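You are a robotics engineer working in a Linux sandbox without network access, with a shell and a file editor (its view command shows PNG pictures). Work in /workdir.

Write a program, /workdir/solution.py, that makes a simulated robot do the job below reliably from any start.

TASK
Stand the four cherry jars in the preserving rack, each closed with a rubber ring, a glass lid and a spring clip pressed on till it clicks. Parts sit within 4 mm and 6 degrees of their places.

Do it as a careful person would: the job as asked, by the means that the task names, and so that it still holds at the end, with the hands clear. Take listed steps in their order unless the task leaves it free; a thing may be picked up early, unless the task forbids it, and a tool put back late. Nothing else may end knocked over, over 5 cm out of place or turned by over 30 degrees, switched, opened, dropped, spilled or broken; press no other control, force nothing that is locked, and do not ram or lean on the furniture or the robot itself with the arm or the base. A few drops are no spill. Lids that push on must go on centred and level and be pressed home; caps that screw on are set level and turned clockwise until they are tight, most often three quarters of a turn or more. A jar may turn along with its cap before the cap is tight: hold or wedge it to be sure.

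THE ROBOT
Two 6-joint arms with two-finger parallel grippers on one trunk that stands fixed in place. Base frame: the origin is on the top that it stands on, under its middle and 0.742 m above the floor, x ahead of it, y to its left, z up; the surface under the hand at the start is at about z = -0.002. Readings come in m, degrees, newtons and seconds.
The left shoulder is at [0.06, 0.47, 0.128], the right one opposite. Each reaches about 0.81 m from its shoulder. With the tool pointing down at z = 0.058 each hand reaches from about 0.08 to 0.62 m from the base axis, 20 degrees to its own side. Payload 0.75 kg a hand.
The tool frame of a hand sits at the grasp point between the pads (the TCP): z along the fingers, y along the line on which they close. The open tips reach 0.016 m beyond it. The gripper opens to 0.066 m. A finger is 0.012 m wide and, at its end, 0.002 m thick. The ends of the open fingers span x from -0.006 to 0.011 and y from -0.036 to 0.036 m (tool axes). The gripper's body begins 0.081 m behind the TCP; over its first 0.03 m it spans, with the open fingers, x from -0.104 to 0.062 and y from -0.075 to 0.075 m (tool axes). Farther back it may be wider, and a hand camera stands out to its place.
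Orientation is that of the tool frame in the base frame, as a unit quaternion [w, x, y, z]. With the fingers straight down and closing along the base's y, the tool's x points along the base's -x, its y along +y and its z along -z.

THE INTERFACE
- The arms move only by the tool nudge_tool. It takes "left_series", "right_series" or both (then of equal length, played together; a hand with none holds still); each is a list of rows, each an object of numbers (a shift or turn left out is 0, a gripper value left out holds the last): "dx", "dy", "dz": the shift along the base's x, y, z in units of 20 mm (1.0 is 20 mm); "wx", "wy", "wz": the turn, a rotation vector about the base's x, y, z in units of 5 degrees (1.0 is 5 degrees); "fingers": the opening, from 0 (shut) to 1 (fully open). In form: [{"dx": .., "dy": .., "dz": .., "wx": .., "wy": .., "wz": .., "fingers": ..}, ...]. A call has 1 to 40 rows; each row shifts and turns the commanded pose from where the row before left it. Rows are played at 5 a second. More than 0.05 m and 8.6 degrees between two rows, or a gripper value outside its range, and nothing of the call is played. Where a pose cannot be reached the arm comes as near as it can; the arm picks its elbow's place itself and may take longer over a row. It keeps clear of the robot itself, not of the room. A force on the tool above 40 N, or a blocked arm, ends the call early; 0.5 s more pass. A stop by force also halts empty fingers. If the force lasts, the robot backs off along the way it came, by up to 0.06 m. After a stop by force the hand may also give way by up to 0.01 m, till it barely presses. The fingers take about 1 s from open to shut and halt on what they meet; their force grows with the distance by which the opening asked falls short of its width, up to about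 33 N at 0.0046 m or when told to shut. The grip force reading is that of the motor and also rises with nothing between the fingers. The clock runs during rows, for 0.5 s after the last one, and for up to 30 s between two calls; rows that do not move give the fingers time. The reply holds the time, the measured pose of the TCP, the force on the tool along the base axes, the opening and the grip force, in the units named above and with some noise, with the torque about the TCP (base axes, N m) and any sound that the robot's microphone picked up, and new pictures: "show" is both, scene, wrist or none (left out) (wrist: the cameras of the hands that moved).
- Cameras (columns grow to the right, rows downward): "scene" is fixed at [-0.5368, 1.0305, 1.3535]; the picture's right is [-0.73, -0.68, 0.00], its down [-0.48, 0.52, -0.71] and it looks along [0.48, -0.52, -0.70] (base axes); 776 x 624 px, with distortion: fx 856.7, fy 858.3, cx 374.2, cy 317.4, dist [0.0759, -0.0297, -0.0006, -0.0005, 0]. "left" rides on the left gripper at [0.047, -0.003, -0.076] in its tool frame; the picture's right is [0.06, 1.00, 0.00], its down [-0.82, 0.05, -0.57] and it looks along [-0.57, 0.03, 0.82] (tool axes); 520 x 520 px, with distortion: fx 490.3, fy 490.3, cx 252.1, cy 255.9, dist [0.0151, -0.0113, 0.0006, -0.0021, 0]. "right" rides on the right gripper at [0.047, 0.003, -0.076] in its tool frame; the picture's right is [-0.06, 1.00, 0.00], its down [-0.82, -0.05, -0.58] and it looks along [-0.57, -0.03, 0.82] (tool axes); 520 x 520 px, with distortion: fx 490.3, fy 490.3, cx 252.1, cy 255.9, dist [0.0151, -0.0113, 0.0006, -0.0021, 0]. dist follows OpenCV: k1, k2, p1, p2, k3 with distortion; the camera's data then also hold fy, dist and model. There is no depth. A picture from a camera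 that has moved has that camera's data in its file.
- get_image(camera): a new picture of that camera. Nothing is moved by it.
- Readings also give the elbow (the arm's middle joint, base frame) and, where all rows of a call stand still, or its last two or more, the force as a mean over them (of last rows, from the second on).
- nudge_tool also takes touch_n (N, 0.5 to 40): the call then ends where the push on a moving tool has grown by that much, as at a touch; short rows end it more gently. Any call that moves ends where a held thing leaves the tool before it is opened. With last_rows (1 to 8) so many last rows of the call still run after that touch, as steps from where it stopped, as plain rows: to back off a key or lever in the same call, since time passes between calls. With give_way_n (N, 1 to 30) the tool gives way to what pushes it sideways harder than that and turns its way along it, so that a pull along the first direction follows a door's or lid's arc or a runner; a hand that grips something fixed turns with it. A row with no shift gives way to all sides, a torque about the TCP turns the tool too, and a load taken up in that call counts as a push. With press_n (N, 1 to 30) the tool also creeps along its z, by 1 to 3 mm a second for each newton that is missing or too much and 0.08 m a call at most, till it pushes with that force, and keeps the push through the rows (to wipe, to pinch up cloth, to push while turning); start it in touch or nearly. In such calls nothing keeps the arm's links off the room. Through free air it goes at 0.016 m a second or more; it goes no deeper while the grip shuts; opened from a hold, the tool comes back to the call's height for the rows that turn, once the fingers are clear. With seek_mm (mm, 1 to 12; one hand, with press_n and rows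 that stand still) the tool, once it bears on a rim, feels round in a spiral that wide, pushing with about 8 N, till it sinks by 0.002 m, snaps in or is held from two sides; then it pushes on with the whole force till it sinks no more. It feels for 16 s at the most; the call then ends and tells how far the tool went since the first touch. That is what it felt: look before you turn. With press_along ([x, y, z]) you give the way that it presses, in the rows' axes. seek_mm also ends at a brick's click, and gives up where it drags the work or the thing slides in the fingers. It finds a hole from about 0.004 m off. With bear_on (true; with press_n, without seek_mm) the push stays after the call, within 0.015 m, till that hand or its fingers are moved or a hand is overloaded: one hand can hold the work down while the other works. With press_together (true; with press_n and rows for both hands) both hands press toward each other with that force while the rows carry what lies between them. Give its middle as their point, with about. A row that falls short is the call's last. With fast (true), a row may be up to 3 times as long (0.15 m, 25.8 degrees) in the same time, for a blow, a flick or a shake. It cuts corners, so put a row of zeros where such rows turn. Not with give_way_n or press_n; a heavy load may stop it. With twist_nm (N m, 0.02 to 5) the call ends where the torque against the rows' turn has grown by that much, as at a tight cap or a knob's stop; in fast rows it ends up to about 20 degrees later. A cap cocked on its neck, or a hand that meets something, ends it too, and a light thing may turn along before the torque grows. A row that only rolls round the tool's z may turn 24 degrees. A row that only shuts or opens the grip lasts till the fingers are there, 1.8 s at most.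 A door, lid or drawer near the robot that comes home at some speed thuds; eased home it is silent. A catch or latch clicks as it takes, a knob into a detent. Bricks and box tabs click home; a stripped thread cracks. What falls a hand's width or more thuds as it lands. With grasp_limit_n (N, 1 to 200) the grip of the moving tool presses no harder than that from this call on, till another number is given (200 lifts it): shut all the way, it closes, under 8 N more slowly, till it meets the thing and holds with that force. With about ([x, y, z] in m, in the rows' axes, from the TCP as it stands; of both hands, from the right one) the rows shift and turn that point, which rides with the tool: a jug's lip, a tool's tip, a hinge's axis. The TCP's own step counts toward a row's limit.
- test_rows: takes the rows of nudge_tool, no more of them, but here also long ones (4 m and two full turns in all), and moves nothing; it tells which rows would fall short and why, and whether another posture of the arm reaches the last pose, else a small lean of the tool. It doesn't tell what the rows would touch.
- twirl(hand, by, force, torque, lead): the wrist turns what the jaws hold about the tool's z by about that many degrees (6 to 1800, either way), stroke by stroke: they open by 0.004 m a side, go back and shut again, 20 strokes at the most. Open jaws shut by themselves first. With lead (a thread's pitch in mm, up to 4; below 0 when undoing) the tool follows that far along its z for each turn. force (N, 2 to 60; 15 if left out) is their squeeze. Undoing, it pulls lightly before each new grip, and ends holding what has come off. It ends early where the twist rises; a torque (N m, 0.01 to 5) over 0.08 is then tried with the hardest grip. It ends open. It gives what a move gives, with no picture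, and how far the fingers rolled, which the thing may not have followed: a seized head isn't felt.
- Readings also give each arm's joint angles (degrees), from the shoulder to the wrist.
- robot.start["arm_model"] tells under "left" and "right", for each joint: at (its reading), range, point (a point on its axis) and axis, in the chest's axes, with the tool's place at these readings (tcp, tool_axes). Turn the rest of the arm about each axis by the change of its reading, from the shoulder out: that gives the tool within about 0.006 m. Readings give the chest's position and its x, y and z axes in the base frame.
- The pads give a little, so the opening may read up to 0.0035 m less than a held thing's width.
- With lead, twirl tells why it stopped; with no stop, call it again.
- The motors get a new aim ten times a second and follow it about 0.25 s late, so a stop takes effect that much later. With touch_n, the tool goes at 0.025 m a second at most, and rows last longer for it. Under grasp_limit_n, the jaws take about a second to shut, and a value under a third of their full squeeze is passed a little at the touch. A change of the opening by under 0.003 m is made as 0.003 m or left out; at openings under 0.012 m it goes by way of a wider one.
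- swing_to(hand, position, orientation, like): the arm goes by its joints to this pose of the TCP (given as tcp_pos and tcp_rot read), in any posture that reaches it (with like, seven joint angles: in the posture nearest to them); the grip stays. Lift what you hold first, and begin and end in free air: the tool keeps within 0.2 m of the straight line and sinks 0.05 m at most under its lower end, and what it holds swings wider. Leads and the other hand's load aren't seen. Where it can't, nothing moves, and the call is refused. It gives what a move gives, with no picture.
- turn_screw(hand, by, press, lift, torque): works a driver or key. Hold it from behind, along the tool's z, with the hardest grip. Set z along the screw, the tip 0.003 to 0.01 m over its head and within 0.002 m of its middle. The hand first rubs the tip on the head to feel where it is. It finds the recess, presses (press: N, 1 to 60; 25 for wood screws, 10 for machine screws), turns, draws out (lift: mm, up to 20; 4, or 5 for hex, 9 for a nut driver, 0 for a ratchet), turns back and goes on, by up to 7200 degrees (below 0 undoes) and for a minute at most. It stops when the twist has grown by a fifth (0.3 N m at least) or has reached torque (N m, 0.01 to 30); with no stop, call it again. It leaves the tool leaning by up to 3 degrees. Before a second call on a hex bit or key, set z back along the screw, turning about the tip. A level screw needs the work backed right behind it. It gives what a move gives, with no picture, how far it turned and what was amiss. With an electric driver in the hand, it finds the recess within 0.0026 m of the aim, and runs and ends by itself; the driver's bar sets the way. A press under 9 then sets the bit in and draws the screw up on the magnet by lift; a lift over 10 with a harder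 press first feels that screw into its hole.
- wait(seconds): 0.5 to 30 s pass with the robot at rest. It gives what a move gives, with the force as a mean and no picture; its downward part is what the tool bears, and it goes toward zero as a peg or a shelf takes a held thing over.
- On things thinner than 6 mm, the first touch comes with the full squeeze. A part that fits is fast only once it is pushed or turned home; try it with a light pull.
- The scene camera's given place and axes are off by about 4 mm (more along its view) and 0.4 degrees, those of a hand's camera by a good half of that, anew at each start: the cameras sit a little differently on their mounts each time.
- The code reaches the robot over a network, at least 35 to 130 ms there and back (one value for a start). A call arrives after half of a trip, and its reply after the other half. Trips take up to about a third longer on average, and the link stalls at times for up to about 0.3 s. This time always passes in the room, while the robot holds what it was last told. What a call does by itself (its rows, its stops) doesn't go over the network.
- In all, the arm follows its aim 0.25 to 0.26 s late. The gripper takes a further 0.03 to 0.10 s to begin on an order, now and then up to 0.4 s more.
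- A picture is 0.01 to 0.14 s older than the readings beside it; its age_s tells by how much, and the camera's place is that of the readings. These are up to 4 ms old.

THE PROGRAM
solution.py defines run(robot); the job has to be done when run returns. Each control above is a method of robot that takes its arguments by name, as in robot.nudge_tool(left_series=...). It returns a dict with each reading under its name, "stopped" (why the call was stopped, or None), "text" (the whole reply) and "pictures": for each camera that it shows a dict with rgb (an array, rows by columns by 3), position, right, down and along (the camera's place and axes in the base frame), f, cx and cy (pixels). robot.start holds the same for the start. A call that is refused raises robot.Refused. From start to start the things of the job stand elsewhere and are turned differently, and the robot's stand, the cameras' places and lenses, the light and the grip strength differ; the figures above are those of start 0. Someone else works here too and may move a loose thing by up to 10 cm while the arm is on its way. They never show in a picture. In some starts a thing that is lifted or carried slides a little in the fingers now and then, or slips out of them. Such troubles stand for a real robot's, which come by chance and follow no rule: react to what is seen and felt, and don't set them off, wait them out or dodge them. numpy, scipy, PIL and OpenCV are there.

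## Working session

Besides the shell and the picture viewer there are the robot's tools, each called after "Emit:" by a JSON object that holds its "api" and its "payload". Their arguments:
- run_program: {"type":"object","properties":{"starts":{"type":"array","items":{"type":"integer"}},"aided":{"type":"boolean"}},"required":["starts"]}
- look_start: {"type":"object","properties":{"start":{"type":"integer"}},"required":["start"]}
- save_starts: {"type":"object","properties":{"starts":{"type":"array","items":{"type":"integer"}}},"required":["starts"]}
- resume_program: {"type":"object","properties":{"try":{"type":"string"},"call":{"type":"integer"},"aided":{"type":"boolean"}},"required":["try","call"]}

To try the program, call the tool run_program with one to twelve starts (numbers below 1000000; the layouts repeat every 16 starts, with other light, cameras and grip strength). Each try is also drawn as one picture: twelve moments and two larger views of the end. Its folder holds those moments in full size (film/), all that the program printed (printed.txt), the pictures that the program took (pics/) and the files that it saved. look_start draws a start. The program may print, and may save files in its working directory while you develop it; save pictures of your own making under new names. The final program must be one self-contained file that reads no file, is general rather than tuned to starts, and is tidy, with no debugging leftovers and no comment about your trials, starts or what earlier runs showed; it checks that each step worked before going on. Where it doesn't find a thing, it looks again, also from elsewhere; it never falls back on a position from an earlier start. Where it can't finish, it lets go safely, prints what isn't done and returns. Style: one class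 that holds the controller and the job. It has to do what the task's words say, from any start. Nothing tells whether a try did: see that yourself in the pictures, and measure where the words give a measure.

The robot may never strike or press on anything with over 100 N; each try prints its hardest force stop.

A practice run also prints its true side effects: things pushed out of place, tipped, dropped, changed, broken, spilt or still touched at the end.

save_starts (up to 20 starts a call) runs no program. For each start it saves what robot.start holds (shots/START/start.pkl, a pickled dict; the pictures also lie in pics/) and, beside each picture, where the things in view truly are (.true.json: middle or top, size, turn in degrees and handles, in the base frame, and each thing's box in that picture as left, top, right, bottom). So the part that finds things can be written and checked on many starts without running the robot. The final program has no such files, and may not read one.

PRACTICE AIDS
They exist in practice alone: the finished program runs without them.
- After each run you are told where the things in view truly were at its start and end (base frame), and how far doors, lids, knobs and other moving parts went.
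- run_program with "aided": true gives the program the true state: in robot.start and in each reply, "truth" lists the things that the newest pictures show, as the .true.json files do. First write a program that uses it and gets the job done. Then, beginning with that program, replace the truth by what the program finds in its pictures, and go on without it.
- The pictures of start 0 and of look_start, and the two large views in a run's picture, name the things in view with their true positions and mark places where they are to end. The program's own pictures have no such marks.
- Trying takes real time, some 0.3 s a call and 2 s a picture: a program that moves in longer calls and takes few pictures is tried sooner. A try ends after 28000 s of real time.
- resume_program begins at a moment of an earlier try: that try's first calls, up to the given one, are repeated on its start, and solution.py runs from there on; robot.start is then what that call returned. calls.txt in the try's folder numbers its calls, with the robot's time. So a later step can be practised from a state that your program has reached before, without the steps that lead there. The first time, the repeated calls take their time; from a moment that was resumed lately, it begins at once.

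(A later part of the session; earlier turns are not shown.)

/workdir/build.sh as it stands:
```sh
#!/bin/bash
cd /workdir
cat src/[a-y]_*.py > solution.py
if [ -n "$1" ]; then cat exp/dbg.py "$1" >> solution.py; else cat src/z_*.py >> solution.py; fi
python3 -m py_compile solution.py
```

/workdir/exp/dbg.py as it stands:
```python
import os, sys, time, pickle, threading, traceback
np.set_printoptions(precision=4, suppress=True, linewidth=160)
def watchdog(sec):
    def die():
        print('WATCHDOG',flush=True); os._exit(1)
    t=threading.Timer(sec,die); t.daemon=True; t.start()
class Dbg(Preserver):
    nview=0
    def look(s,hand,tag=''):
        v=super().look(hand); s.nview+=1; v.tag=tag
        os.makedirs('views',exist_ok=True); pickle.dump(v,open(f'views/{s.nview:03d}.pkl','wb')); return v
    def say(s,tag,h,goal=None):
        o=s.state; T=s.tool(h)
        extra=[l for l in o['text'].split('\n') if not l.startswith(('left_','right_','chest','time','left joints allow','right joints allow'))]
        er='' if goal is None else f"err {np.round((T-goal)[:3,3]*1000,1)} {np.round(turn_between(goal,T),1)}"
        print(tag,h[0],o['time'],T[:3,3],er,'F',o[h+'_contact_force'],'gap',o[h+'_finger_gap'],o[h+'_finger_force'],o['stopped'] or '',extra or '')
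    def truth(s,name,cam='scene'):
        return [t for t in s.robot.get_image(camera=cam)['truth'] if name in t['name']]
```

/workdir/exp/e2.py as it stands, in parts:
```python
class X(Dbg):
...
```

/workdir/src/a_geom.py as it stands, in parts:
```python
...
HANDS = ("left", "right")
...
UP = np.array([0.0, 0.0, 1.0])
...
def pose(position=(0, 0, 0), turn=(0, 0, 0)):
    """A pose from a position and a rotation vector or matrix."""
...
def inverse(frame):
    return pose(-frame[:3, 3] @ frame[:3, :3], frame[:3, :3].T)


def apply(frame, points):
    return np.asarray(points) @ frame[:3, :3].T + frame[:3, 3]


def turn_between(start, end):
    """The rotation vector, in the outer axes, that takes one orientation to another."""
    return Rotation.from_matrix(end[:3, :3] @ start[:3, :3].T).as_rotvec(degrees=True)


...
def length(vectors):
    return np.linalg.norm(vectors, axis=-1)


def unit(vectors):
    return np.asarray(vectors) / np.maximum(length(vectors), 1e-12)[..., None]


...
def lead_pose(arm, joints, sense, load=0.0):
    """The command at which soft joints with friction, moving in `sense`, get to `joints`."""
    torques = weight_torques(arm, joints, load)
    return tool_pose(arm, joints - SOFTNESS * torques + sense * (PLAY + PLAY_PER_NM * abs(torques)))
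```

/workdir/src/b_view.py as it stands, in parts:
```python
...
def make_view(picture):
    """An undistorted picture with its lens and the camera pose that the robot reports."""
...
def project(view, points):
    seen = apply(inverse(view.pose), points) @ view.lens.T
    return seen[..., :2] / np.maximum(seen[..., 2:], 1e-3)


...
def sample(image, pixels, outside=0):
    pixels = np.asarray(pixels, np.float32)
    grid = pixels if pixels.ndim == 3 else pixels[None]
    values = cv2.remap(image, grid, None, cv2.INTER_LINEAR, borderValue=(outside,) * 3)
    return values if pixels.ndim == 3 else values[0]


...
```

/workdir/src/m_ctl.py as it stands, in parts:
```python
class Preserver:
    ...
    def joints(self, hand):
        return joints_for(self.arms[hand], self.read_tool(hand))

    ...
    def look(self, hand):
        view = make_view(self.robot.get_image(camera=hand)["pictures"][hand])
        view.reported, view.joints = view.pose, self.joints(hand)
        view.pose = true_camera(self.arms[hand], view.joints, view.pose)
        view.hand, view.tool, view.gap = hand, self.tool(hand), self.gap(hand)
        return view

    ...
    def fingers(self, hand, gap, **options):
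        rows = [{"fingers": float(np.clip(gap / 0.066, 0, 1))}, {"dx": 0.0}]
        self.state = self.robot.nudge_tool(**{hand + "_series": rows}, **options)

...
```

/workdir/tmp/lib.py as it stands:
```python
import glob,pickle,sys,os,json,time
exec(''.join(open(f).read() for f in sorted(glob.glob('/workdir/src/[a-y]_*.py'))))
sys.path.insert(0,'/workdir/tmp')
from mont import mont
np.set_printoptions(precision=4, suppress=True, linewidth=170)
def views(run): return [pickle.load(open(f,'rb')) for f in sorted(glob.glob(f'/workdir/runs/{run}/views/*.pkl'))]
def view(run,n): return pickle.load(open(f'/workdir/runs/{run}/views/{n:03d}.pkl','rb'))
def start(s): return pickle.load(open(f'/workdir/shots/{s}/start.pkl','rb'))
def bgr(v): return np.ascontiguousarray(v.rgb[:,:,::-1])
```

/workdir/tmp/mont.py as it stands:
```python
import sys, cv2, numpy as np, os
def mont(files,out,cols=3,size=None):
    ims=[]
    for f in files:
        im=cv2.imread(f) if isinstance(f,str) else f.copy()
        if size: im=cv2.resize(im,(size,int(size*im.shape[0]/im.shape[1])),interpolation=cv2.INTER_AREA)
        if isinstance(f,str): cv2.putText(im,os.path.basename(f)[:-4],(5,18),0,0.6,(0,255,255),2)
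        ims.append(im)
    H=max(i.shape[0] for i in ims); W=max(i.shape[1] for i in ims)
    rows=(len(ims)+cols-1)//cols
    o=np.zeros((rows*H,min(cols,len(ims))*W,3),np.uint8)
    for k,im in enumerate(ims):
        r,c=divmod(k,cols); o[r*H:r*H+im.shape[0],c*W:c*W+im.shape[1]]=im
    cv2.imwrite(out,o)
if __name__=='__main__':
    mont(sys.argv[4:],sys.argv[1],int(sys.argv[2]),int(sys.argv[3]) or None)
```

View /workdir/tmp/m.png

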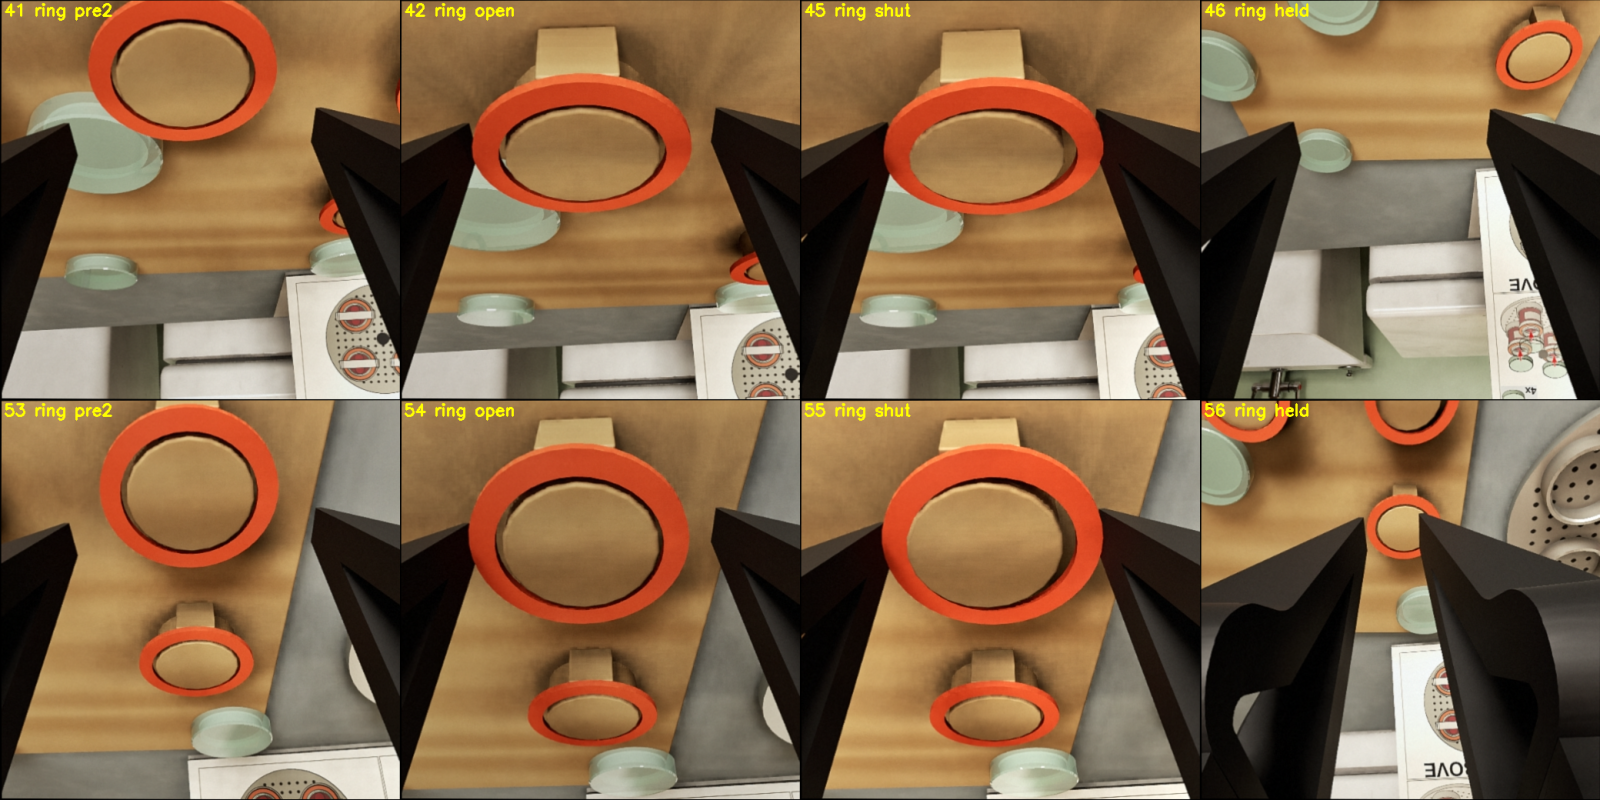

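View /workdir/tmp/m2.png

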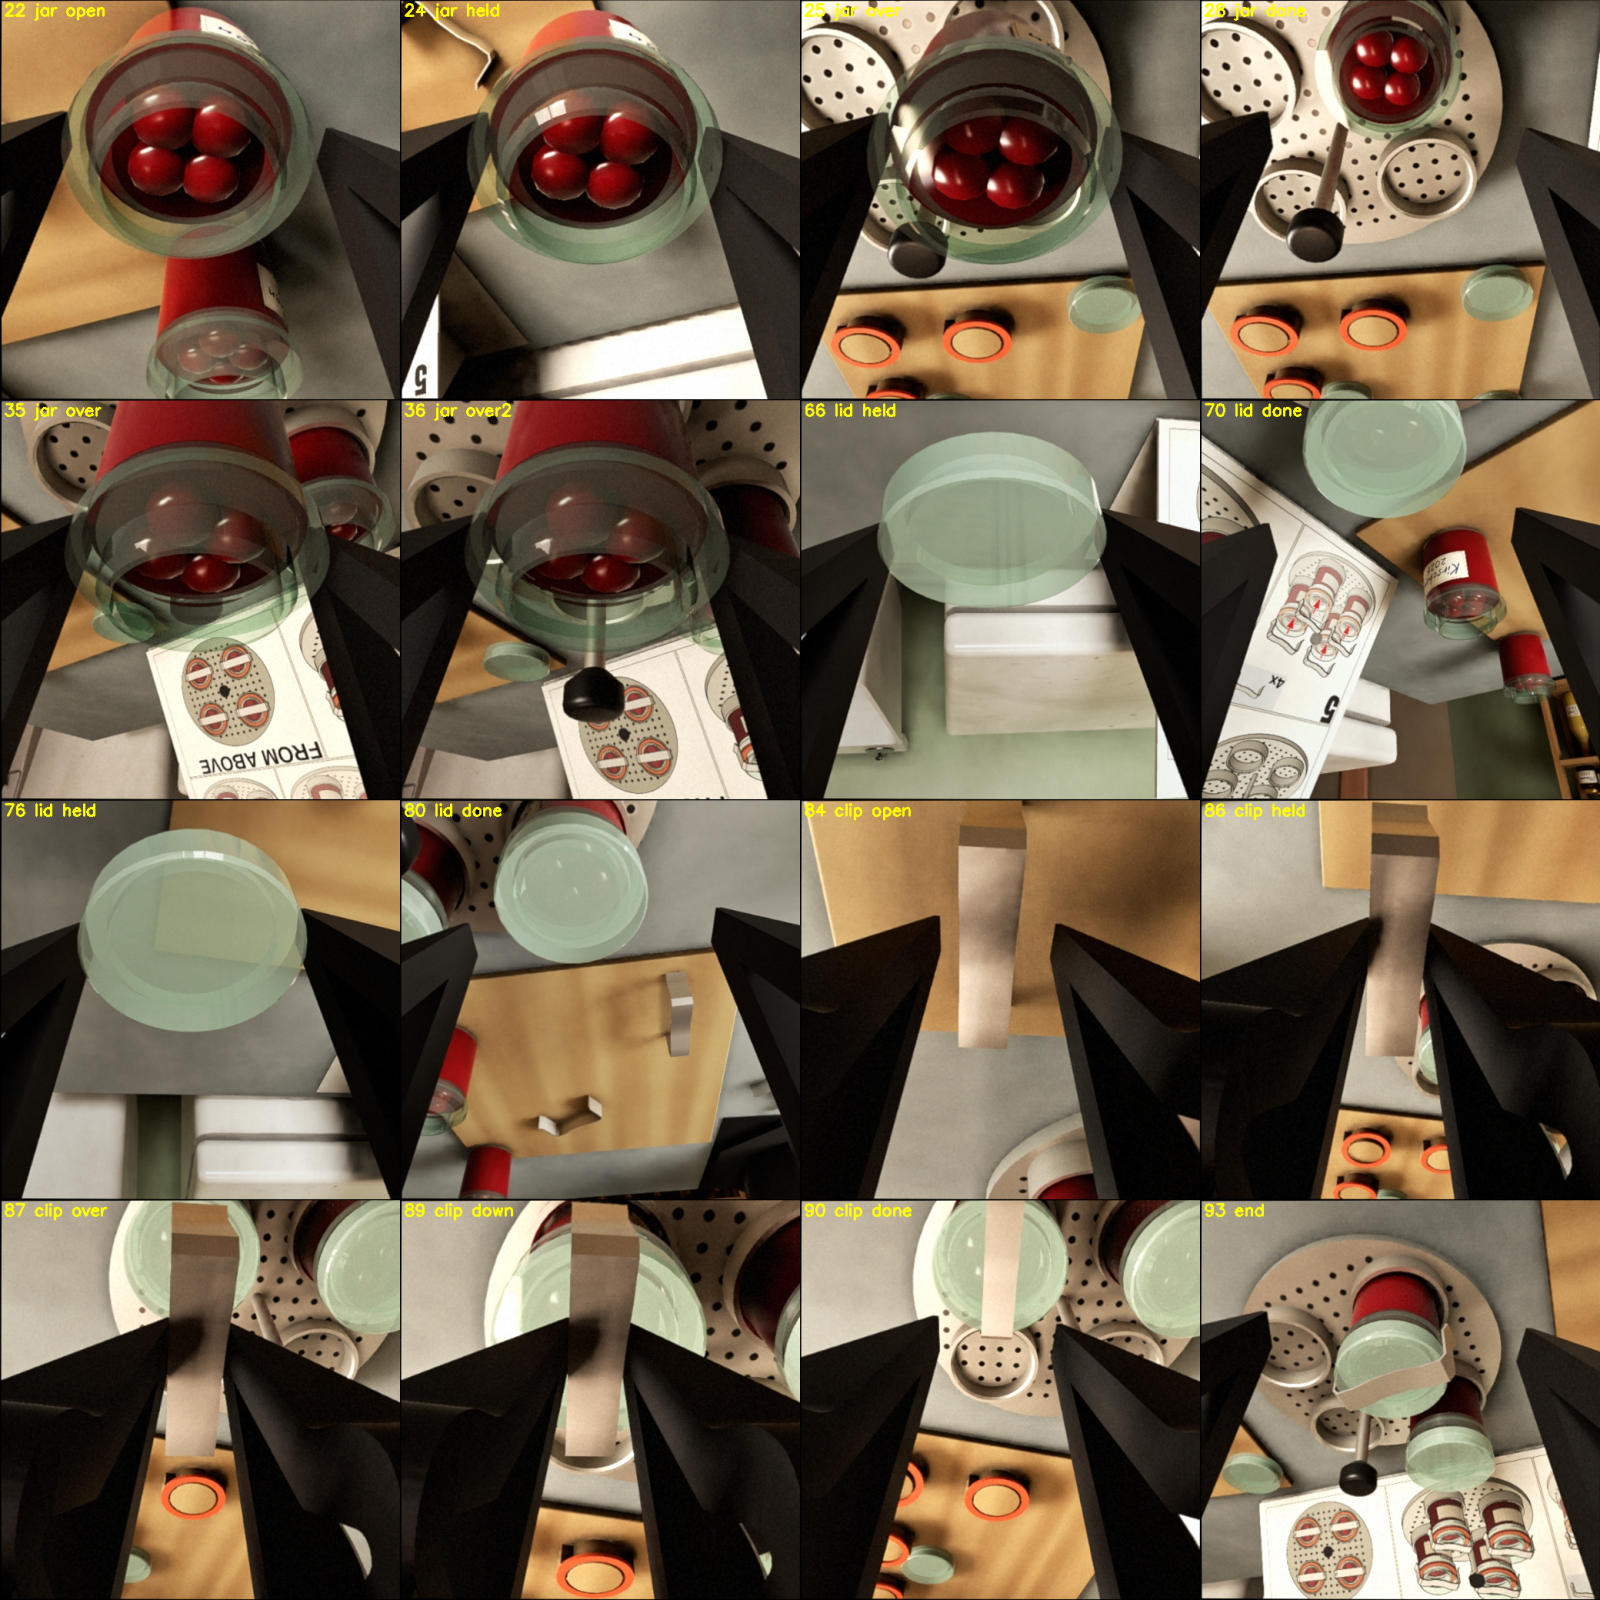

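```bash
cd /workdir
python3 - <<'E'
import pickle,base64
b=base64.b64encode(open('/workdir/runs/008_start7/cal.pkl','rb').read()).decode()
src=open('/workdir/exp/e2.py').read().split('def run')[0]
open('/workdir/exp/x7.py','w').write(src+f'''
import base64
def resumed(robot):
    s=X.__new__(X); s.robot=robot; print(list(robot.start)); s.state=robot.wait(seconds=0.5)
    s.arms,s.rack=pickle.loads(base64.b64decode("{b}"))
    s.sense={{h:np.zeros(6) for h in HANDS}}; s.trim={{h:np.zeros(6) for h in HANDS}}; s.load=dict.fromkeys(HANDS,0.)
    s.command={{h:lead_pose(s.arms[h],s.joints(h),s.sense[h]) for h in HANDS}}; s.gauge=np.array([-0.0015,0.0024,0])
    return s
''')
E
cat exp/x7.py - > exp/e3.py <<'E'
def run(robot):
    watchdog(600); s=resumed(robot); h='right'
    for k in range(12):
        s.state=robot.nudge_tool(right_series=[{'dz':0.125}]); s.say('up',h); s.look(h)
    print(s.state['text'])
E
./build.sh exp/e3.py
```

```text
(no output)
```

Emit:
{"api": "resume_program", "payload": {"try": "008_start7", "call": 154, "aided": true}}

```text
start 7: the program ran to its end; ended at 170 s after 25 calls; force stops 0; side effects: none; picture: runs/009_start7/film.png
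truly, at the start (base frame, m): preserving rack middle [0.357, -0.008, 0.056], turned -83.0 degrees; cherry jar middle [0.428, 0.193, 0.043], turned 15.0 degrees; rubber ring middle [0.254, -0.185, 0.024], turned -92.0 degrees; glass lid middle [0.462, -0.367, 0.013], turned -4.0 degrees; cherry jar middle [0.352, 0.416, 0.043], turned -162.0 degrees; rubber ring middle [0.25, -0.283, 0.024], turned -92.0 degrees; glass lid middle [0.353, -0.424, 0.013], turned 35.0 degrees; cherry jar middle [0.442, 0.402, 0.043], turned 171.0 degrees; rubber ring middle [0.246, -0.381, 0.024], turned -92.0 degrees; glass lid middle [0.454, -0.17, 0.013], turned 24.0 degrees; cherry jar middle [0.315, 0.193, 0.043], turned 93.0 degrees; rubber ring middle [0.349, -0.189, 0.024], turned -92.0 degrees; glass lid middle [0.298, -0.325, 0.013], turned 153.0 degrees; spring clip middle [0.12, 0.314, 0.006], turned -48.0 degrees; spring clip middle [0.098, 0.19, 0.006], turned 96.0 degrees; spring clip middle [0.243, 0.168, 0.021], turned -86.0 degrees
truly, at the end (base frame, m): preserving rack middle [0.357, -0.007, 0.056], turned -83.0 degrees; cherry jar middle [0.428, 0.193, 0.043], turned 15.0 degrees; rubber ring middle [0.25, -0.192, 0.024], turned -91.0 degrees; glass lid middle [0.462, -0.369, 0.013], turned -2.0 degrees; cherry jar middle [0.392, 0.041, 0.043], turned 117.0 degrees; rubber ring middle [0.249, -0.279, 0.022], turned -88.0 degrees; glass lid middle [0.354, -0.428, 0.013], turned 36.0 degrees; cherry jar middle [0.442, 0.402, 0.043], turned 171.0 degrees; rubber ring middle [0.247, -0.388, 0.024], turned -91.0 degrees; glass lid middle [0.45, -0.172, 0.013], turned 26.0 degrees; cherry jar middle [0.307, 0.03, 0.043], turned 73.0 degrees; rubber ring middle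 [0.345, -0.194, 0.024], turned -91.0 degrees; glass lid middle [0.296, -0.33, 0.013], turned 154.0 degrees; spring clip middle [0.12, 0.314, 0.006], turned -48.0 degrees; spring clip middle [0.098, 0.19, 0.006], turned 96.0 degrees; spring clip middle [0.243, 0.168, 0.021], turned -86.0 degrees
ght_finger_gap', 'right_finger_force', 'right_joint angles', 'right_elbow', "right joints allow a turn about the tool's z of", 'chest position', 'chest axes', 'truth', 'pictures', 'arm_model']
up r 158.4 [ 0.2442 -0.281   0.0323]  F [0.9, 2.1, 4.7] gap 0.0559 30.8  
up r 159.4 [ 0.2432 -0.2822  0.0322]  F [2.6, 2.9, 1.9] gap 0.0559 30.0  
up r 160.3 [ 0.2417 -0.2846  0.0325]  F [2.4, 1.8, -3.1] gap 0.0559 29.7  
up r 161.3 [ 0.2413 -0.2857  0.0338]  F [1.4, 1.4, -3.8] gap 0.0559 30.4  
up r 162.4 [ 0.2414 -0.2866  0.0363]  F [0.0, -0.6, 0.6] gap 0.0524 0.0 stopped in row 1 (right hand): the held thing left the tool; the commanded pose is now the measured one ['stopped in row 1 (right hand): the held thing left the tool; the commanded pose is now the measured one']
up r 163.3 [ 0.2413 -0.2878  0.0366]  F [0.7, 0.4, -1.5] gap 0.0559 19.2  
up r 164.8 [ 0.2408 -0.288   0.0365]  F [3.1, 1.6, -2.5] gap 0.0559 25.4  
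up r 165.7 [ 0.2401 -0.2883  0.0375]  F [0.4, 0.3, -1.8] gap 0.0524 2.9  
up r 167.1 [ 0.2409 -0.2885  0.0412]  F [0.6, 0.6, 1.0] gap 0.0528 3.9 stopped in row 1 (right hand): the held thing left the tool; the commanded pose is now the measured one ['stopped in row 1 (right hand): the held thing left the tool; the commanded pose is now the measured one']
up r 167.8 [ 0.2411 -0.2889  0.0415]  F [0.4, 1.0, -1.6] gap 0.0505 0.1 stopped in row 1 (right hand): the held thing left the tool; the commanded pose is now the measured one ['stopped in row 1 (right hand): the held thing left the tool; the commanded pose is now the measured one']
up r 168.8 [ 0.2406 -0.2899  0.0414]  F [0.4, 1.0, -1.3] gap 0.0505 0.1  
up r 169.7 [ 0.2394 -0.2919  0.0409]  F [0.7, 0.6, -2.7] gap 0.0505 0.1  
time: 169.7
left_tcp_pos: [0.2701, 0.3594, 0.2377]
left_tcp_rot: [0.002, 0.26, 0.966, -0.004]
left_contact_force: [-0.8, -1.0, 0.6]
left_moment: [0.01, -0.05, 0.01]
left_finger_gap: 0.0657
left_finger_force: 0.0
left_joint angles: [27.5, -23.1, 0.0, 111.2, 0.4, 91.8, -2.6]
left_elbow: [0.004, 0.499, 0.4269]
right_tcp_pos: [0.2407, -0.296, 0.0405]
right_tcp_rot: [0.203, 0.011, 0.979, -0.034]
right_contact_force: [0.7, 0.6, -2.7]
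right_moment: [0.06, -0.03, 0.03]
right_finger_gap: 0.0505
right_finger_force: 0.1
right_joint angles: [61.6, -11.2, 0.0, 145.7, -33.9, 43.0, 87.5]
right_elbow: [0.0599, -0.4701, 0.4339]
right joints allow a turn about the tool's z of: [80.0, -260.0]
chest position: [-0.0001, 0.0, 0.1281]
chest axes: [[1.0, 0.0, 0.0], [0.0, 1.0, 0.0], [0.0, 0.0, 1.0]]
```

```bash
cd /workdir/tmp; python3 - <<'E'
from lib import *
V=views('009_start7'); W=views('008_start7')
c=lambda v: cv2.resize(bgr(v)[20:310,70:430],None,fx=1.45,fy=1.45,interpolation=cv2.INTER_CUBIC)
mont([c(v) for v in (W[42],W[45],V[2],V[4],V[8],V[11])],'m.png',3)
E
```

```text
(no output)
```

View /workdir/tmp/m.png

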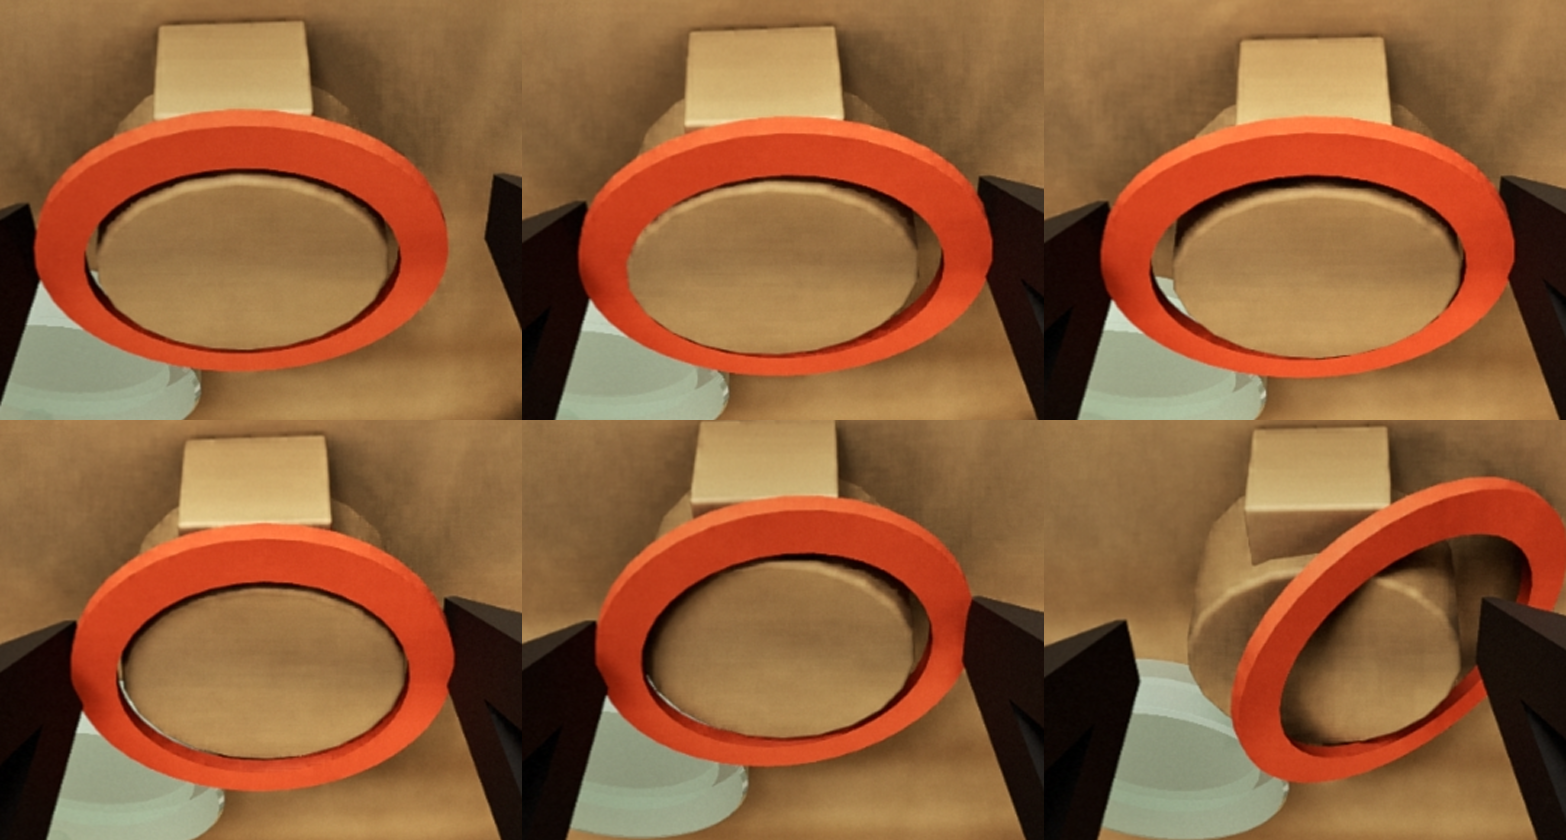

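```bash
cd /workdir/tmp; cat > ed.py <<'E'
from lib import *
def find_edges(view,K=3.0):
    image=np.sqrt(view.rgb.astype(np.float32)+10)@np.float32([[1,1,1],[1.5,-1.5,0],[0.8,0.8,-1.6]]).T
    smooth=cv2.GaussianBlur(image,(0,0),1.0)
    dx,dy=cv2.Scharr(smooth,-1,1,0),cv2.Scharr(smooth,-1,0,1)
    double=np.dstack([(dx*dx-dy*dy).sum(2),2*(dx*dy).sum(2)])
    strength=np.sqrt(length(double))/32
    wide=cv2.GaussianBlur(double,(0,0),1.2)
    turn=np.arctan2(wide[...,1],wide[...,0])/2
    normal=np.dstack([np.cos(turn),np.sin(turn)])
    grid=np.dstack(np.meshgrid(*[np.arange(n,dtype=np.float32) for n in image.shape[1::-1]]))
    a,b,fa,fb=(sample(strength,grid+k*normal,99) for k in (1,-1,3.5,-3.5))
    noise=np.percentile(strength,35)
    keep=(strength>a)&(strength>=b)&(strength-np.minimum(fa,fb)*1.3>K*noise)
    sh=(a-b)/(2*np.maximum(2*strength-a-b,1e-6))
    return (grid+normal*sh[...,None])[keep],turn[keep],noise,strength[keep]
if __name__=='__main__':
    W=views('008_start7'); ims=[]
    for v in [W[i] for i in (21,62,76,80)]+[make_view(start(s)['pictures'][h]) for s,h in ((3,'right'),(12,'left'))]:
        t=time.time(); p,th,n,st=find_edges(v,2.0); print(len(p),n,time.time()-t)
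        im=bgr(v)//2+40; q=p.round().astype(int); im[q[:,1],q[:,0]]=np.where(st[:,None]>5*n,(255,255,255),(0,255,0)); ims.append(im)
    mont(ims,'m.png',3)
    print([round(float(find_edges(make_view(start(s)['pictures'][h]))[2]),3) for s in range(16) for h in HANDS])
E
python3 ed.py
```

```text
13782 0.13917476 0.05567455291748047
10145 0.0734299 0.028914690017700195
11678 0.06700815 0.030420541763305664
12983 0.093029074 0.031780242919921875
13797 0.0679266 0.029457569122314453
22682 0.15900311 0.02915644645690918
[0.223, 0.09, 0.15, 0.073, 0.069, 0.076, 0.066, 0.068, 0.126, 0.071, 0.067, 0.047, 0.118, 0.056, 0.123, 0.075, 0.14, 0.111, 0.075, 0.072, 0.109, 0.07, 0.1, 0.135, 0.159, 0.094, 0.096, 0.063, 0.171, 0.119, 0.06, 0.057]
```

View /workdir/tmp/m.png

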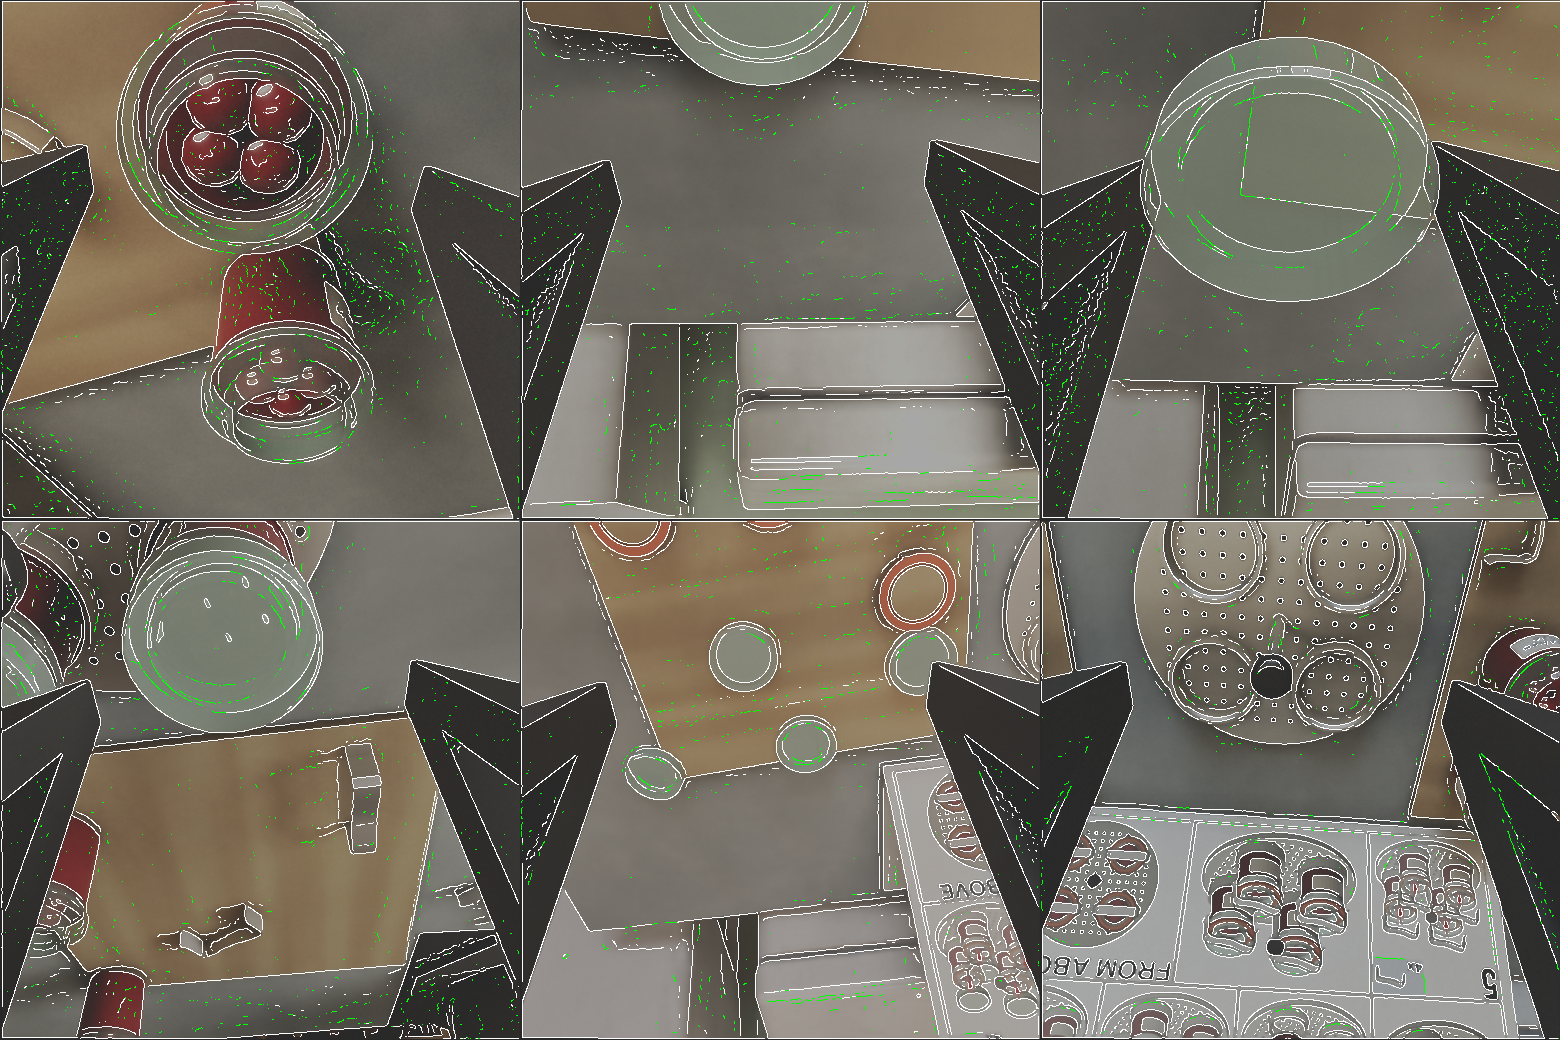

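```bash
cd /workdir; cat > src/c_fit.py <<'E'
# ---------------------------------------------------------------- outlines fitted to pictures

FINGER = np.array([(-3, 0, 16), (8, 0, 16), (-3, 3, 16), (8, 3, 16), (-26, 0, -50), (23, 0, -50),
                   (23, 32, -50), (-40, 0, -80), (20, 0, -70), (20, 80, -60), (-40, 80, -80)]) / 1000


def edge_keys(pixels, normals):
    """Places and directions of edges as points whose distance counts both."""
    x, y = normals.T
    return np.column_stack([pixels, 5 * (x * x - y * y), 10 * x * y])


def find_edges(view):
    """Adds the picture's sharp edges, and where it is not hidden by the fingers."""
    free = np.zeros(view.rgb.shape[:2], np.uint8)
    free[1:-1, 1:-1] = 1
    for side in (1, -1):
        corners = project(view, apply(view.tool, (FINGER + (0, view.gap / 2, 0)) * (1, side, 1)))
        cv2.fillConvexPoly(free, cv2.convexHull(corners.astype(np.int32)), 0)
    view.free = cv2.erode(free, np.ones((9, 9), np.uint8))
    channels = np.sqrt(view.rgb + np.float32(10)) @ np.float32([[1, 1.5, 0.8], [1, -1.5, 0.8], [1, 0, -1.6]])
    smooth = cv2.GaussianBlur(channels, (0, 0), 1.0)
    dx, dy = cv2.Scharr(smooth, -1, 1, 0), cv2.Scharr(smooth, -1, 0, 1)
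    doubled = np.dstack([(dx * dx - dy * dy).sum(2), 2 * (dx * dy).sum(2)])
    strength = np.sqrt(length(doubled))
    doubled = cv2.GaussianBlur(doubled, (0, 0), 1.2)
    turn = np.arctan2(doubled[..., 1], doubled[..., 0]) / 2
    normals = np.dstack([np.cos(turn), np.sin(turn)])
    pixels = np.indices(turn.shape)[::-1].transpose(1, 2, 0)
    after, before, beyond, short = (sample(strength, pixels + k * normals) for k in (1, -1, 3.5, -3.5))
    sharp = strength - 1.3 * np.minimum(beyond, short) > 1.5 * np.percentile(strength, 35)
    keep = (strength > after) & (strength >= before) & sharp & (view.free > 0)
    _, labels, stats, _ = cv2.connectedComponentsWithStats(keep.astype(np.uint8))
    keep &= stats[labels, cv2.CC_STAT_AREA] >= 7
    shift = (after - before) / (2 * np.maximum(2 * strength - after - before, 1e-6))
    view.edges, view.normals = (pixels + normals * shift[..., None])[keep], normals[keep]
    view.tree = cKDTree(edge_keys(view.edges, view.normals))


def round_shape(rims, walls=()):
    """The outline of a round part as a function of the eye's place, from measures in mm.

    A rim is (radius, height, side, face): it shows where the wall on that side of it, or the
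    face that looks that way, is turned to the eye. A wall is (radius, height) of both its ends.
    """
    turns = np.linspace(0, 2 * np.pi, 48, endpoint=False)
    out = np.tile(np.column_stack([np.cos(turns), np.sin(turns), 0 * turns]), (len(rims), 1))
    radius, height, side, face = np.repeat(rims, len(turns), axis=0).T
    points, tangents = (radius[:, None] * out + height[:, None] * UP) / 1000, np.cross(UP, out)
    levels = [np.linspace(wall[:2], wall[2:], int((wall[3] - wall[1]) / 3) + 1) for wall in walls]
    radii, heights = np.vstack(levels + [np.zeros((0, 2))]).T / 1000

    def outline(eye):
        shows = (side * ((eye - points) * out).sum(1) > 0) | (face * (eye[2] - points[:, 2]) >= 0)
        aside = np.arccos(np.minimum(radii / (length(eye[:2]) + 1e-9), 1))
        spots = np.r_[radii * np.exp(1j * aside), radii * np.exp(-1j * aside)] * np.exp(
            1j * np.arctan2(eye[1], eye[0]))
        flanks = np.column_stack([spots.real, spots.imag, np.tile(heights, 2)])[np.tile(aside, 2) > 0.9]
        return np.vstack([points[shows], flanks]), np.vstack([tangents[shows], 0 * flanks + UP])

    return outline


def strip_shape(half_profile, width, thickness):
    """The outline of a bent strip; its middle line lies in x and z, mirrored about x = 0 (mm)."""
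    line = np.vstack([np.array(half_profile)[::-1] * (-1, 1), half_profile]) / 1000
    line = np.insert(line, 1, 0, axis=1)
    runs, across = np.diff(line, axis=0), np.array([0, width / 2000, 0])
    faces = unit(np.cross(runs, across))
    points, tangents, skins, rims = [], [], [], []
    for start, run, face in zip(line, runs, faces):
        count = int(round(length(run) / 0.003))
        for step, side, skin in product(range(count), (1, -1), (1, -1)):
            points.append(start + run * (step + 0.5) / count + side * across + skin * face * thickness / 2000)
            tangents.append(unit(run))
            skins.append(skin * face)
            rims.append(side * across)
    for corner, share in product((0, 1, 2, 3, -4, -3, -2, -1), np.linspace(-0.7, 0.7, 4)):
        face = faces[corner] * np.sign(faces[corner] @ line[corner])
        points.append(line[corner] + share * across + face * thickness / 2000)
        tangents.append(unit(across))
        skins.append(face)
        rims.append(-face if corner in (0, -1) else UP)
    points, tangents, skins, rims = map(np.array, (points, tangents, skins, rims))

    def outline(eye):
        sight = eye - points
        share = ((line[:-1] * faces).sum(1) - points @ faces.T) / (sight @ faces.T + 1e-12)
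        hits = points[:, None] + share[..., None] * sight[:, None] - line[:-1]
        along = (hits * runs).sum(2) / (runs ** 2).sum(1)
        hidden = ((share > 0) & (abs(along - 0.5) < 0.5) & (abs(hits[..., 1]) < across[1])).any(1)
        shows = ~hidden & (((sight * skins).sum(1) > 0) | ((sight * rims).sum(1) > 0))
        return points[shows], tangents[shows]

    return outline


def match_outline(outline, view, frame):
    """For the outline's points in view: pixels off the nearest edge, across it and in all, and
    how the first changes as the part shifts (per mm) and turns (per degree) in the base axes."""
    points, tangents = outline(apply(inverse(frame), view.pose[:3, 3]))
    points, tangents = apply(frame, points), tangents @ frame[:3, :3].T
    pixels = project(view, points)
    shows = sample(view.free, pixels) > 0
    points, tangents, pixels = points[shows], tangents[shows], pixels[shows]
    sight = points - view.pose[:3, 3]
    planes = np.cross(sight, tangents)
    normals = planes @ view.pose[:3, :2]
    slopes = planes * (view.lens[0, 0] / (length(normals) * (sight @ view.pose[:3, 2]) + 1e-12))[:, None]
    normals = unit(normals)
    distances, nearest = view.tree.query(edge_keys(pixels, normals), distance_upper_bound=30)
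    offsets = ((np.vstack([view.edges, (0, 0)])[nearest] - pixels) * normals).sum(1)
    return offsets, distances, np.hstack([slopes / 1000, np.radians(np.cross(points - frame[:3, 3], slopes))])


def fit_outline(outline, views, frame, spread, start=None, reaches=(8, 6, 4, 3, 2, 2, 1.5, 1.5, 1, 1)):
    """The pose near `frame` at which the outline lies on edges, and the share of it that does.

    `spread` tells how far it may be from `frame`, in mm along and degrees about the base axes.
    """
    found, stiffness = frame if start is None else start, 10 / np.square(spread)
    for reach in reaches:
        offsets, distances, slopes = map(np.concatenate, zip(*(match_outline(outline, view, found)
                                                               for view in views)))
        pull = slopes.T / (1 + (distances / reach) ** 2) ** 2
        astray = np.r_[(found - frame)[:3, 3] * 1000, turn_between(frame, found)]
        step = np.linalg.solve(pull @ slopes + np.diag(stiffness * reach), pull @ offsets - stiffness * reach * astray)
        found = pose(found[:3, 3] + step[:3] / 1000, (pose(turn=step[3:]) @ found)[:3, :3])
    return found, np.exp(-(distances / 1.6) ** 2).sum() / max(len(distances), 40 * len(views))


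E
cat >> tmp/lib.py <<'E'
def prep(v):
    if not hasattr(v,'tree'): find_edges(v)
    return v
def draw(v,outline,T,im=None,col=(0,255,255),k=1):
    im=bgr(v) if im is None else im
    p,_=outline(apply(inverse(T),v.pose[:3,3]))
    for q in project(v,apply(T,p)):
        if abs(q).max()<3000: cv2.circle(im,tuple(int(a) for a in ((q+0.5)*k-0.5)*16),16,col,-1,cv2.LINE_AA,4)
    return im
def ps(T): return ' '.join('%6.1f'%a for a in np.r_[T[:3,3]*1000,np.degrees(T[:2,2])])+' yaw %.1f'%np.degrees(np.arctan2(T[1,0],T[0,0]))
E
cd tmp; cat > g1.py <<'E'
from lib import *
W=[prep(v) for v in views('008_start7')]; V7=[prep(v) for v in pickle.load(open('V7.pkl','rb'))[0]]
RING=round_shape([(28.5,2.4,1,1),(21.5,2.4,-1,1),(28.5,0,1,-1),(21.5,0,-1,-1)])
LID=round_shape([(29,12,1,1),(29,0,1,-1),(22.5,0,0,0),(22.5,7,0,0)])
JAR=round_shape([(29,64,1,1),(29,58,1,-1),(25,1,1,-1)],[(25,4,26.5,50)])
def scan(sets,zr):
    rs=np.arange(12,32,0.2); zs=np.arange(*zr,0.2); A=np.zeros((2,len(zs),len(rs))); N=A.copy()+1e-9
    th=np.linspace(0,2*np.pi,40,endpoint=False); o=np.c_[np.cos(th),np.sin(th),0*th]
    P=(rs[None,:,None,None]*o+zs[:,None,None,None]*UP)/1000; Tn=np.cross(UP,o)
    for vs,T in sets:
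        for v in vs:
            p=project(v,apply(T,P)); t=unit(project(v,apply(T,P+1e-4*Tn))-p); n=t[...,::-1]*(1,-1)
            d=v.tree.query(edge_keys(p.reshape(-1,2),n.reshape(-1,2)),distance_upper_bound=4)[0].reshape(p.shape[:3])
            q=p.round().astype(int).clip(0,519); f=v.free[q[...,1],q[...,0]]
            near=((apply(inverse(T),v.pose[:3,3])-P)*o).sum(-1)>0
            for k,m in enumerate((near,~near)): A[k]+=(np.exp(-(d/1.2)**2)*f*m).sum(-1); N[k]+=(f*m).sum(-1)
    S=A/N; tot=A.sum(0)/N.sum(0); M=np.maximum(S.max(0)*0.7,tot)
    for i,j in zip(*np.nonzero((M==ndimage.maximum_filter(M,9))&(M>0.3))): print('  r %.1f z %.1f near %.2f far %.2f'%(rs[j],zs[i],S[0,i,j],S[1,i,j]))
    im=(np.dstack([S[0],tot,S[1]])**1.5*400).clip(0,255).astype(np.uint8)[::-1]
    return cv2.resize(im,None,fx=2,fy=2,interpolation=cv2.INTER_NEAREST)
def best(sh,vs,c,sp=(10,10,5,3,3,1)):
    rng=np.random.default_rng(0); T=pose(c)
    r=max((fit_outline(sh,vs,T,sp,pose(rng.normal(0,0.002,3))@T) for k in range(10)),key=lambda r:r[1]); print(ps(r[0]),round(r[1],2)); return vs,r[0]
if __name__=='__main__':
    g=np.array([-0.0015,0.0024,0])
    a=scan([best(RING,W[40:43],g+(0.25,-0.283,0.023)),best(RING,W[52:55],g+(0.254,-0.185,0.023))],(-8,8))
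    b=scan([best(LID,W[62:65],g+(0.462,-0.367,0.007)),best(LID,W[72:74],g+(0.353,-0.424,0.007))],(-4,16))
    c=scan([best(JAR,W[20:23],g+(0.352,0.416,0.007)),best(JAR,W[30:33],g+(0.315,0.193,0.007)),best(JAR,V7[19:24],g+(0.315,0.193,0.007)),best(JAR,V7[-4:],g+(0.352,0.416,0.007))],(-4,78))
    mont([a,b,c],'m.png',3)
E
python3 g1.py
```

```text
 250.6 -282.2   23.3   -0.6    0.3 yaw 0.0 0.47
 253.0 -183.9   23.9   -1.0    0.3 yaw 0.0 0.53
  r 20.6 z 2.0 near 0.29 far 0.40
  r 28.6 z 2.0 near 0.28 far 0.59
  r 22.0 z 2.2 near 0.45 far 0.57
 463.6 -363.6    6.0   -0.6   -0.0 yaw -0.0 0.4
 354.9 -421.4    5.9   -0.7    0.1 yaw 0.0 0.57
  r 23.4 z 1.0 near 0.50 far 0.14
  r 29.2 z 1.2 near 0.74 far 0.11
  r 22.2 z 1.6 near 0.30 far 0.50
  r 22.4 z 7.2 near 0.26 far 0.56
  r 29.0 z 11.6 near 0.39 far 0.55
  r 28.0 z 12.8 near 0.48 far 0.52
 346.9  417.6    6.6    0.4    0.1 yaw -0.0 0.39
 312.1  194.8    6.7   -0.2   -0.3 yaw -0.0 0.55
 312.1  194.4    6.8   -0.4    0.1 yaw 0.0 0.51
 347.8  417.8    7.2   -0.8    0.1 yaw 0.0 0.37
  r 25.4 z 4.6 near 0.50 far 0.01
  r 26.4 z 52.0 near 0.41 far 0.38
  r 26.6 z 58.2 near 0.43 far 0.16
  r 29.0 z 64.0 near 0.24 far 0.47
```

View /workdir/tmp/m.png

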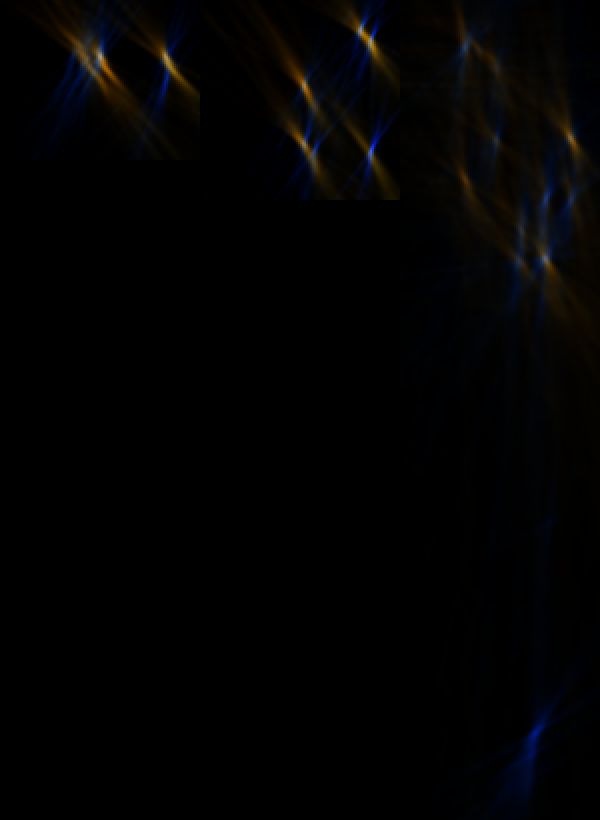

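```bash
cd /workdir/tmp; cat > g2.py <<'E'
from g1 import *
RING=round_shape([(28.5,2.4,1,1),(22,2.4,-1,1),(28.5,0,1,-1),(22,0,-1,-1)])
LID=round_shape([(29,10.8,1,1),(28,12,1,1),(29,0,1,-1),(23.3,0,1,-1),(22.3,1,-1,-1),(22.3,6,-1,-1)],[(29,1,29,10)])
JAR=round_shape([(29,64,1,1),(29,58,1,-1),(26.4,52,0,0),(26.5,58,1,-1),(25.4,4.4,1,-1)],[(25.4,6,26.4,50)])
g=np.array([-0.0015,0.0024,0])
if __name__=='__main__':
    A=[best(RING,W[40:43],g+(0.25,-0.283,0.023)),best(RING,W[52:55],g+(0.254,-0.185,0.023))]; scan(A,(-8,8))
    B=[best(LID,W[62:65],g+(0.463,-0.366,0.007)),best(LID,W[72:74],g+(0.355,-0.424,0.007))]; scan(B,(-4,16))
    C=[best(JAR,W[20:23],g+(0.349,0.416,0.007)),best(JAR,W[30:33],g+(0.314,0.193,0.007)),best(JAR,V7[19:24],g+(0.314,0.193,0.007)),best(JAR,V7[-4:],g+(0.349,0.416,0.007))]; c=scan(C,(46,78))
    print('ring in tool')
    for i,k in ((42,0),(45,0),(54,1),(55,1)):
        T=best(RING,[W[i]],A[k][1][:3,3])[1]; print('  ',apply(inverse(W[i].tool)@T,(0,0,0.0012))*1000)
    mont([cv2.resize(c*2,None,fx=1.6,fy=1.6),draw(W[32],JAR,C[1][1]),draw(V7[-2],JAR,C[3][1]),bgr(W[42])*(W[42].free[...,None])+(1-W[42].free[...,None])*(bgr(W[42])//2+90),bgr(W[87])*(W[87].free[...,None])+(1-W[87].free[...,None])*(bgr(W[87])//2+90),draw(W[64],LID,B[0][1])],'m.png',3)
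E
python3 g2.py
```

```text
 250.0 -282.3   23.5   -0.1   -0.1 yaw -0.0 0.61
 253.1 -183.9   23.4   -0.6    0.1 yaw 0.0 0.71
  r 28.6 z 0.0 near 0.56 far 0.07
  r 20.6 z 2.0 near 0.33 far 0.41
  r 28.6 z 2.2 near 0.32 far 0.61
  r 22.0 z 2.4 near 0.58 far 0.62
 463.1 -363.7    7.2    0.3    0.1 yaw -0.0 0.63
 354.5 -421.4    7.5    0.1    0.1 yaw -0.0 0.69
  r 29.0 z 0.0 near 0.71 far 0.36
  r 22.2 z 1.0 near 0.34 far 0.58
  r 22.4 z 6.6 near 0.31 far 0.59
  r 29.0 z 10.8 near 0.49 far 0.60
  r 28.0 z 12.0 near 0.57 far 0.69
 347.0  417.7    6.7   -0.0    0.1 yaw -0.0 0.53
 312.1  194.5    6.7   -0.1    0.0 yaw 0.0 0.61
 312.1  194.3    6.8   -0.4    0.1 yaw 0.0 0.54
 347.7  417.9    7.2   -0.6   -0.1 yaw -0.0 0.4
  r 26.4 z 52.0 near 0.44 far 0.40
  r 26.4 z 57.8 near 0.45 far 0.18
  r 29.0 z 64.0 near 0.26 far 0.47
  r 18.4 z 73.2 near 0.42 far 0.24
ring in tool
 250.1 -282.3   23.5   -0.0   -0.0 yaw -0.0 0.7
   [-1.5196 -2.609   9.7858]
 250.3 -280.7   23.8    0.0   -0.2 yaw 0.0 0.67
   [-2.4421  0.1835  9.2794]
 252.9 -183.9   23.4    0.0    0.0 yaw -0.0 0.75
   [ 1.0176 -3.1284 10.6533]
 252.9 -180.8   23.6    0.2   -0.2 yaw 0.0 0.65
   [ 0.8913  0.3498 10.0261]
```

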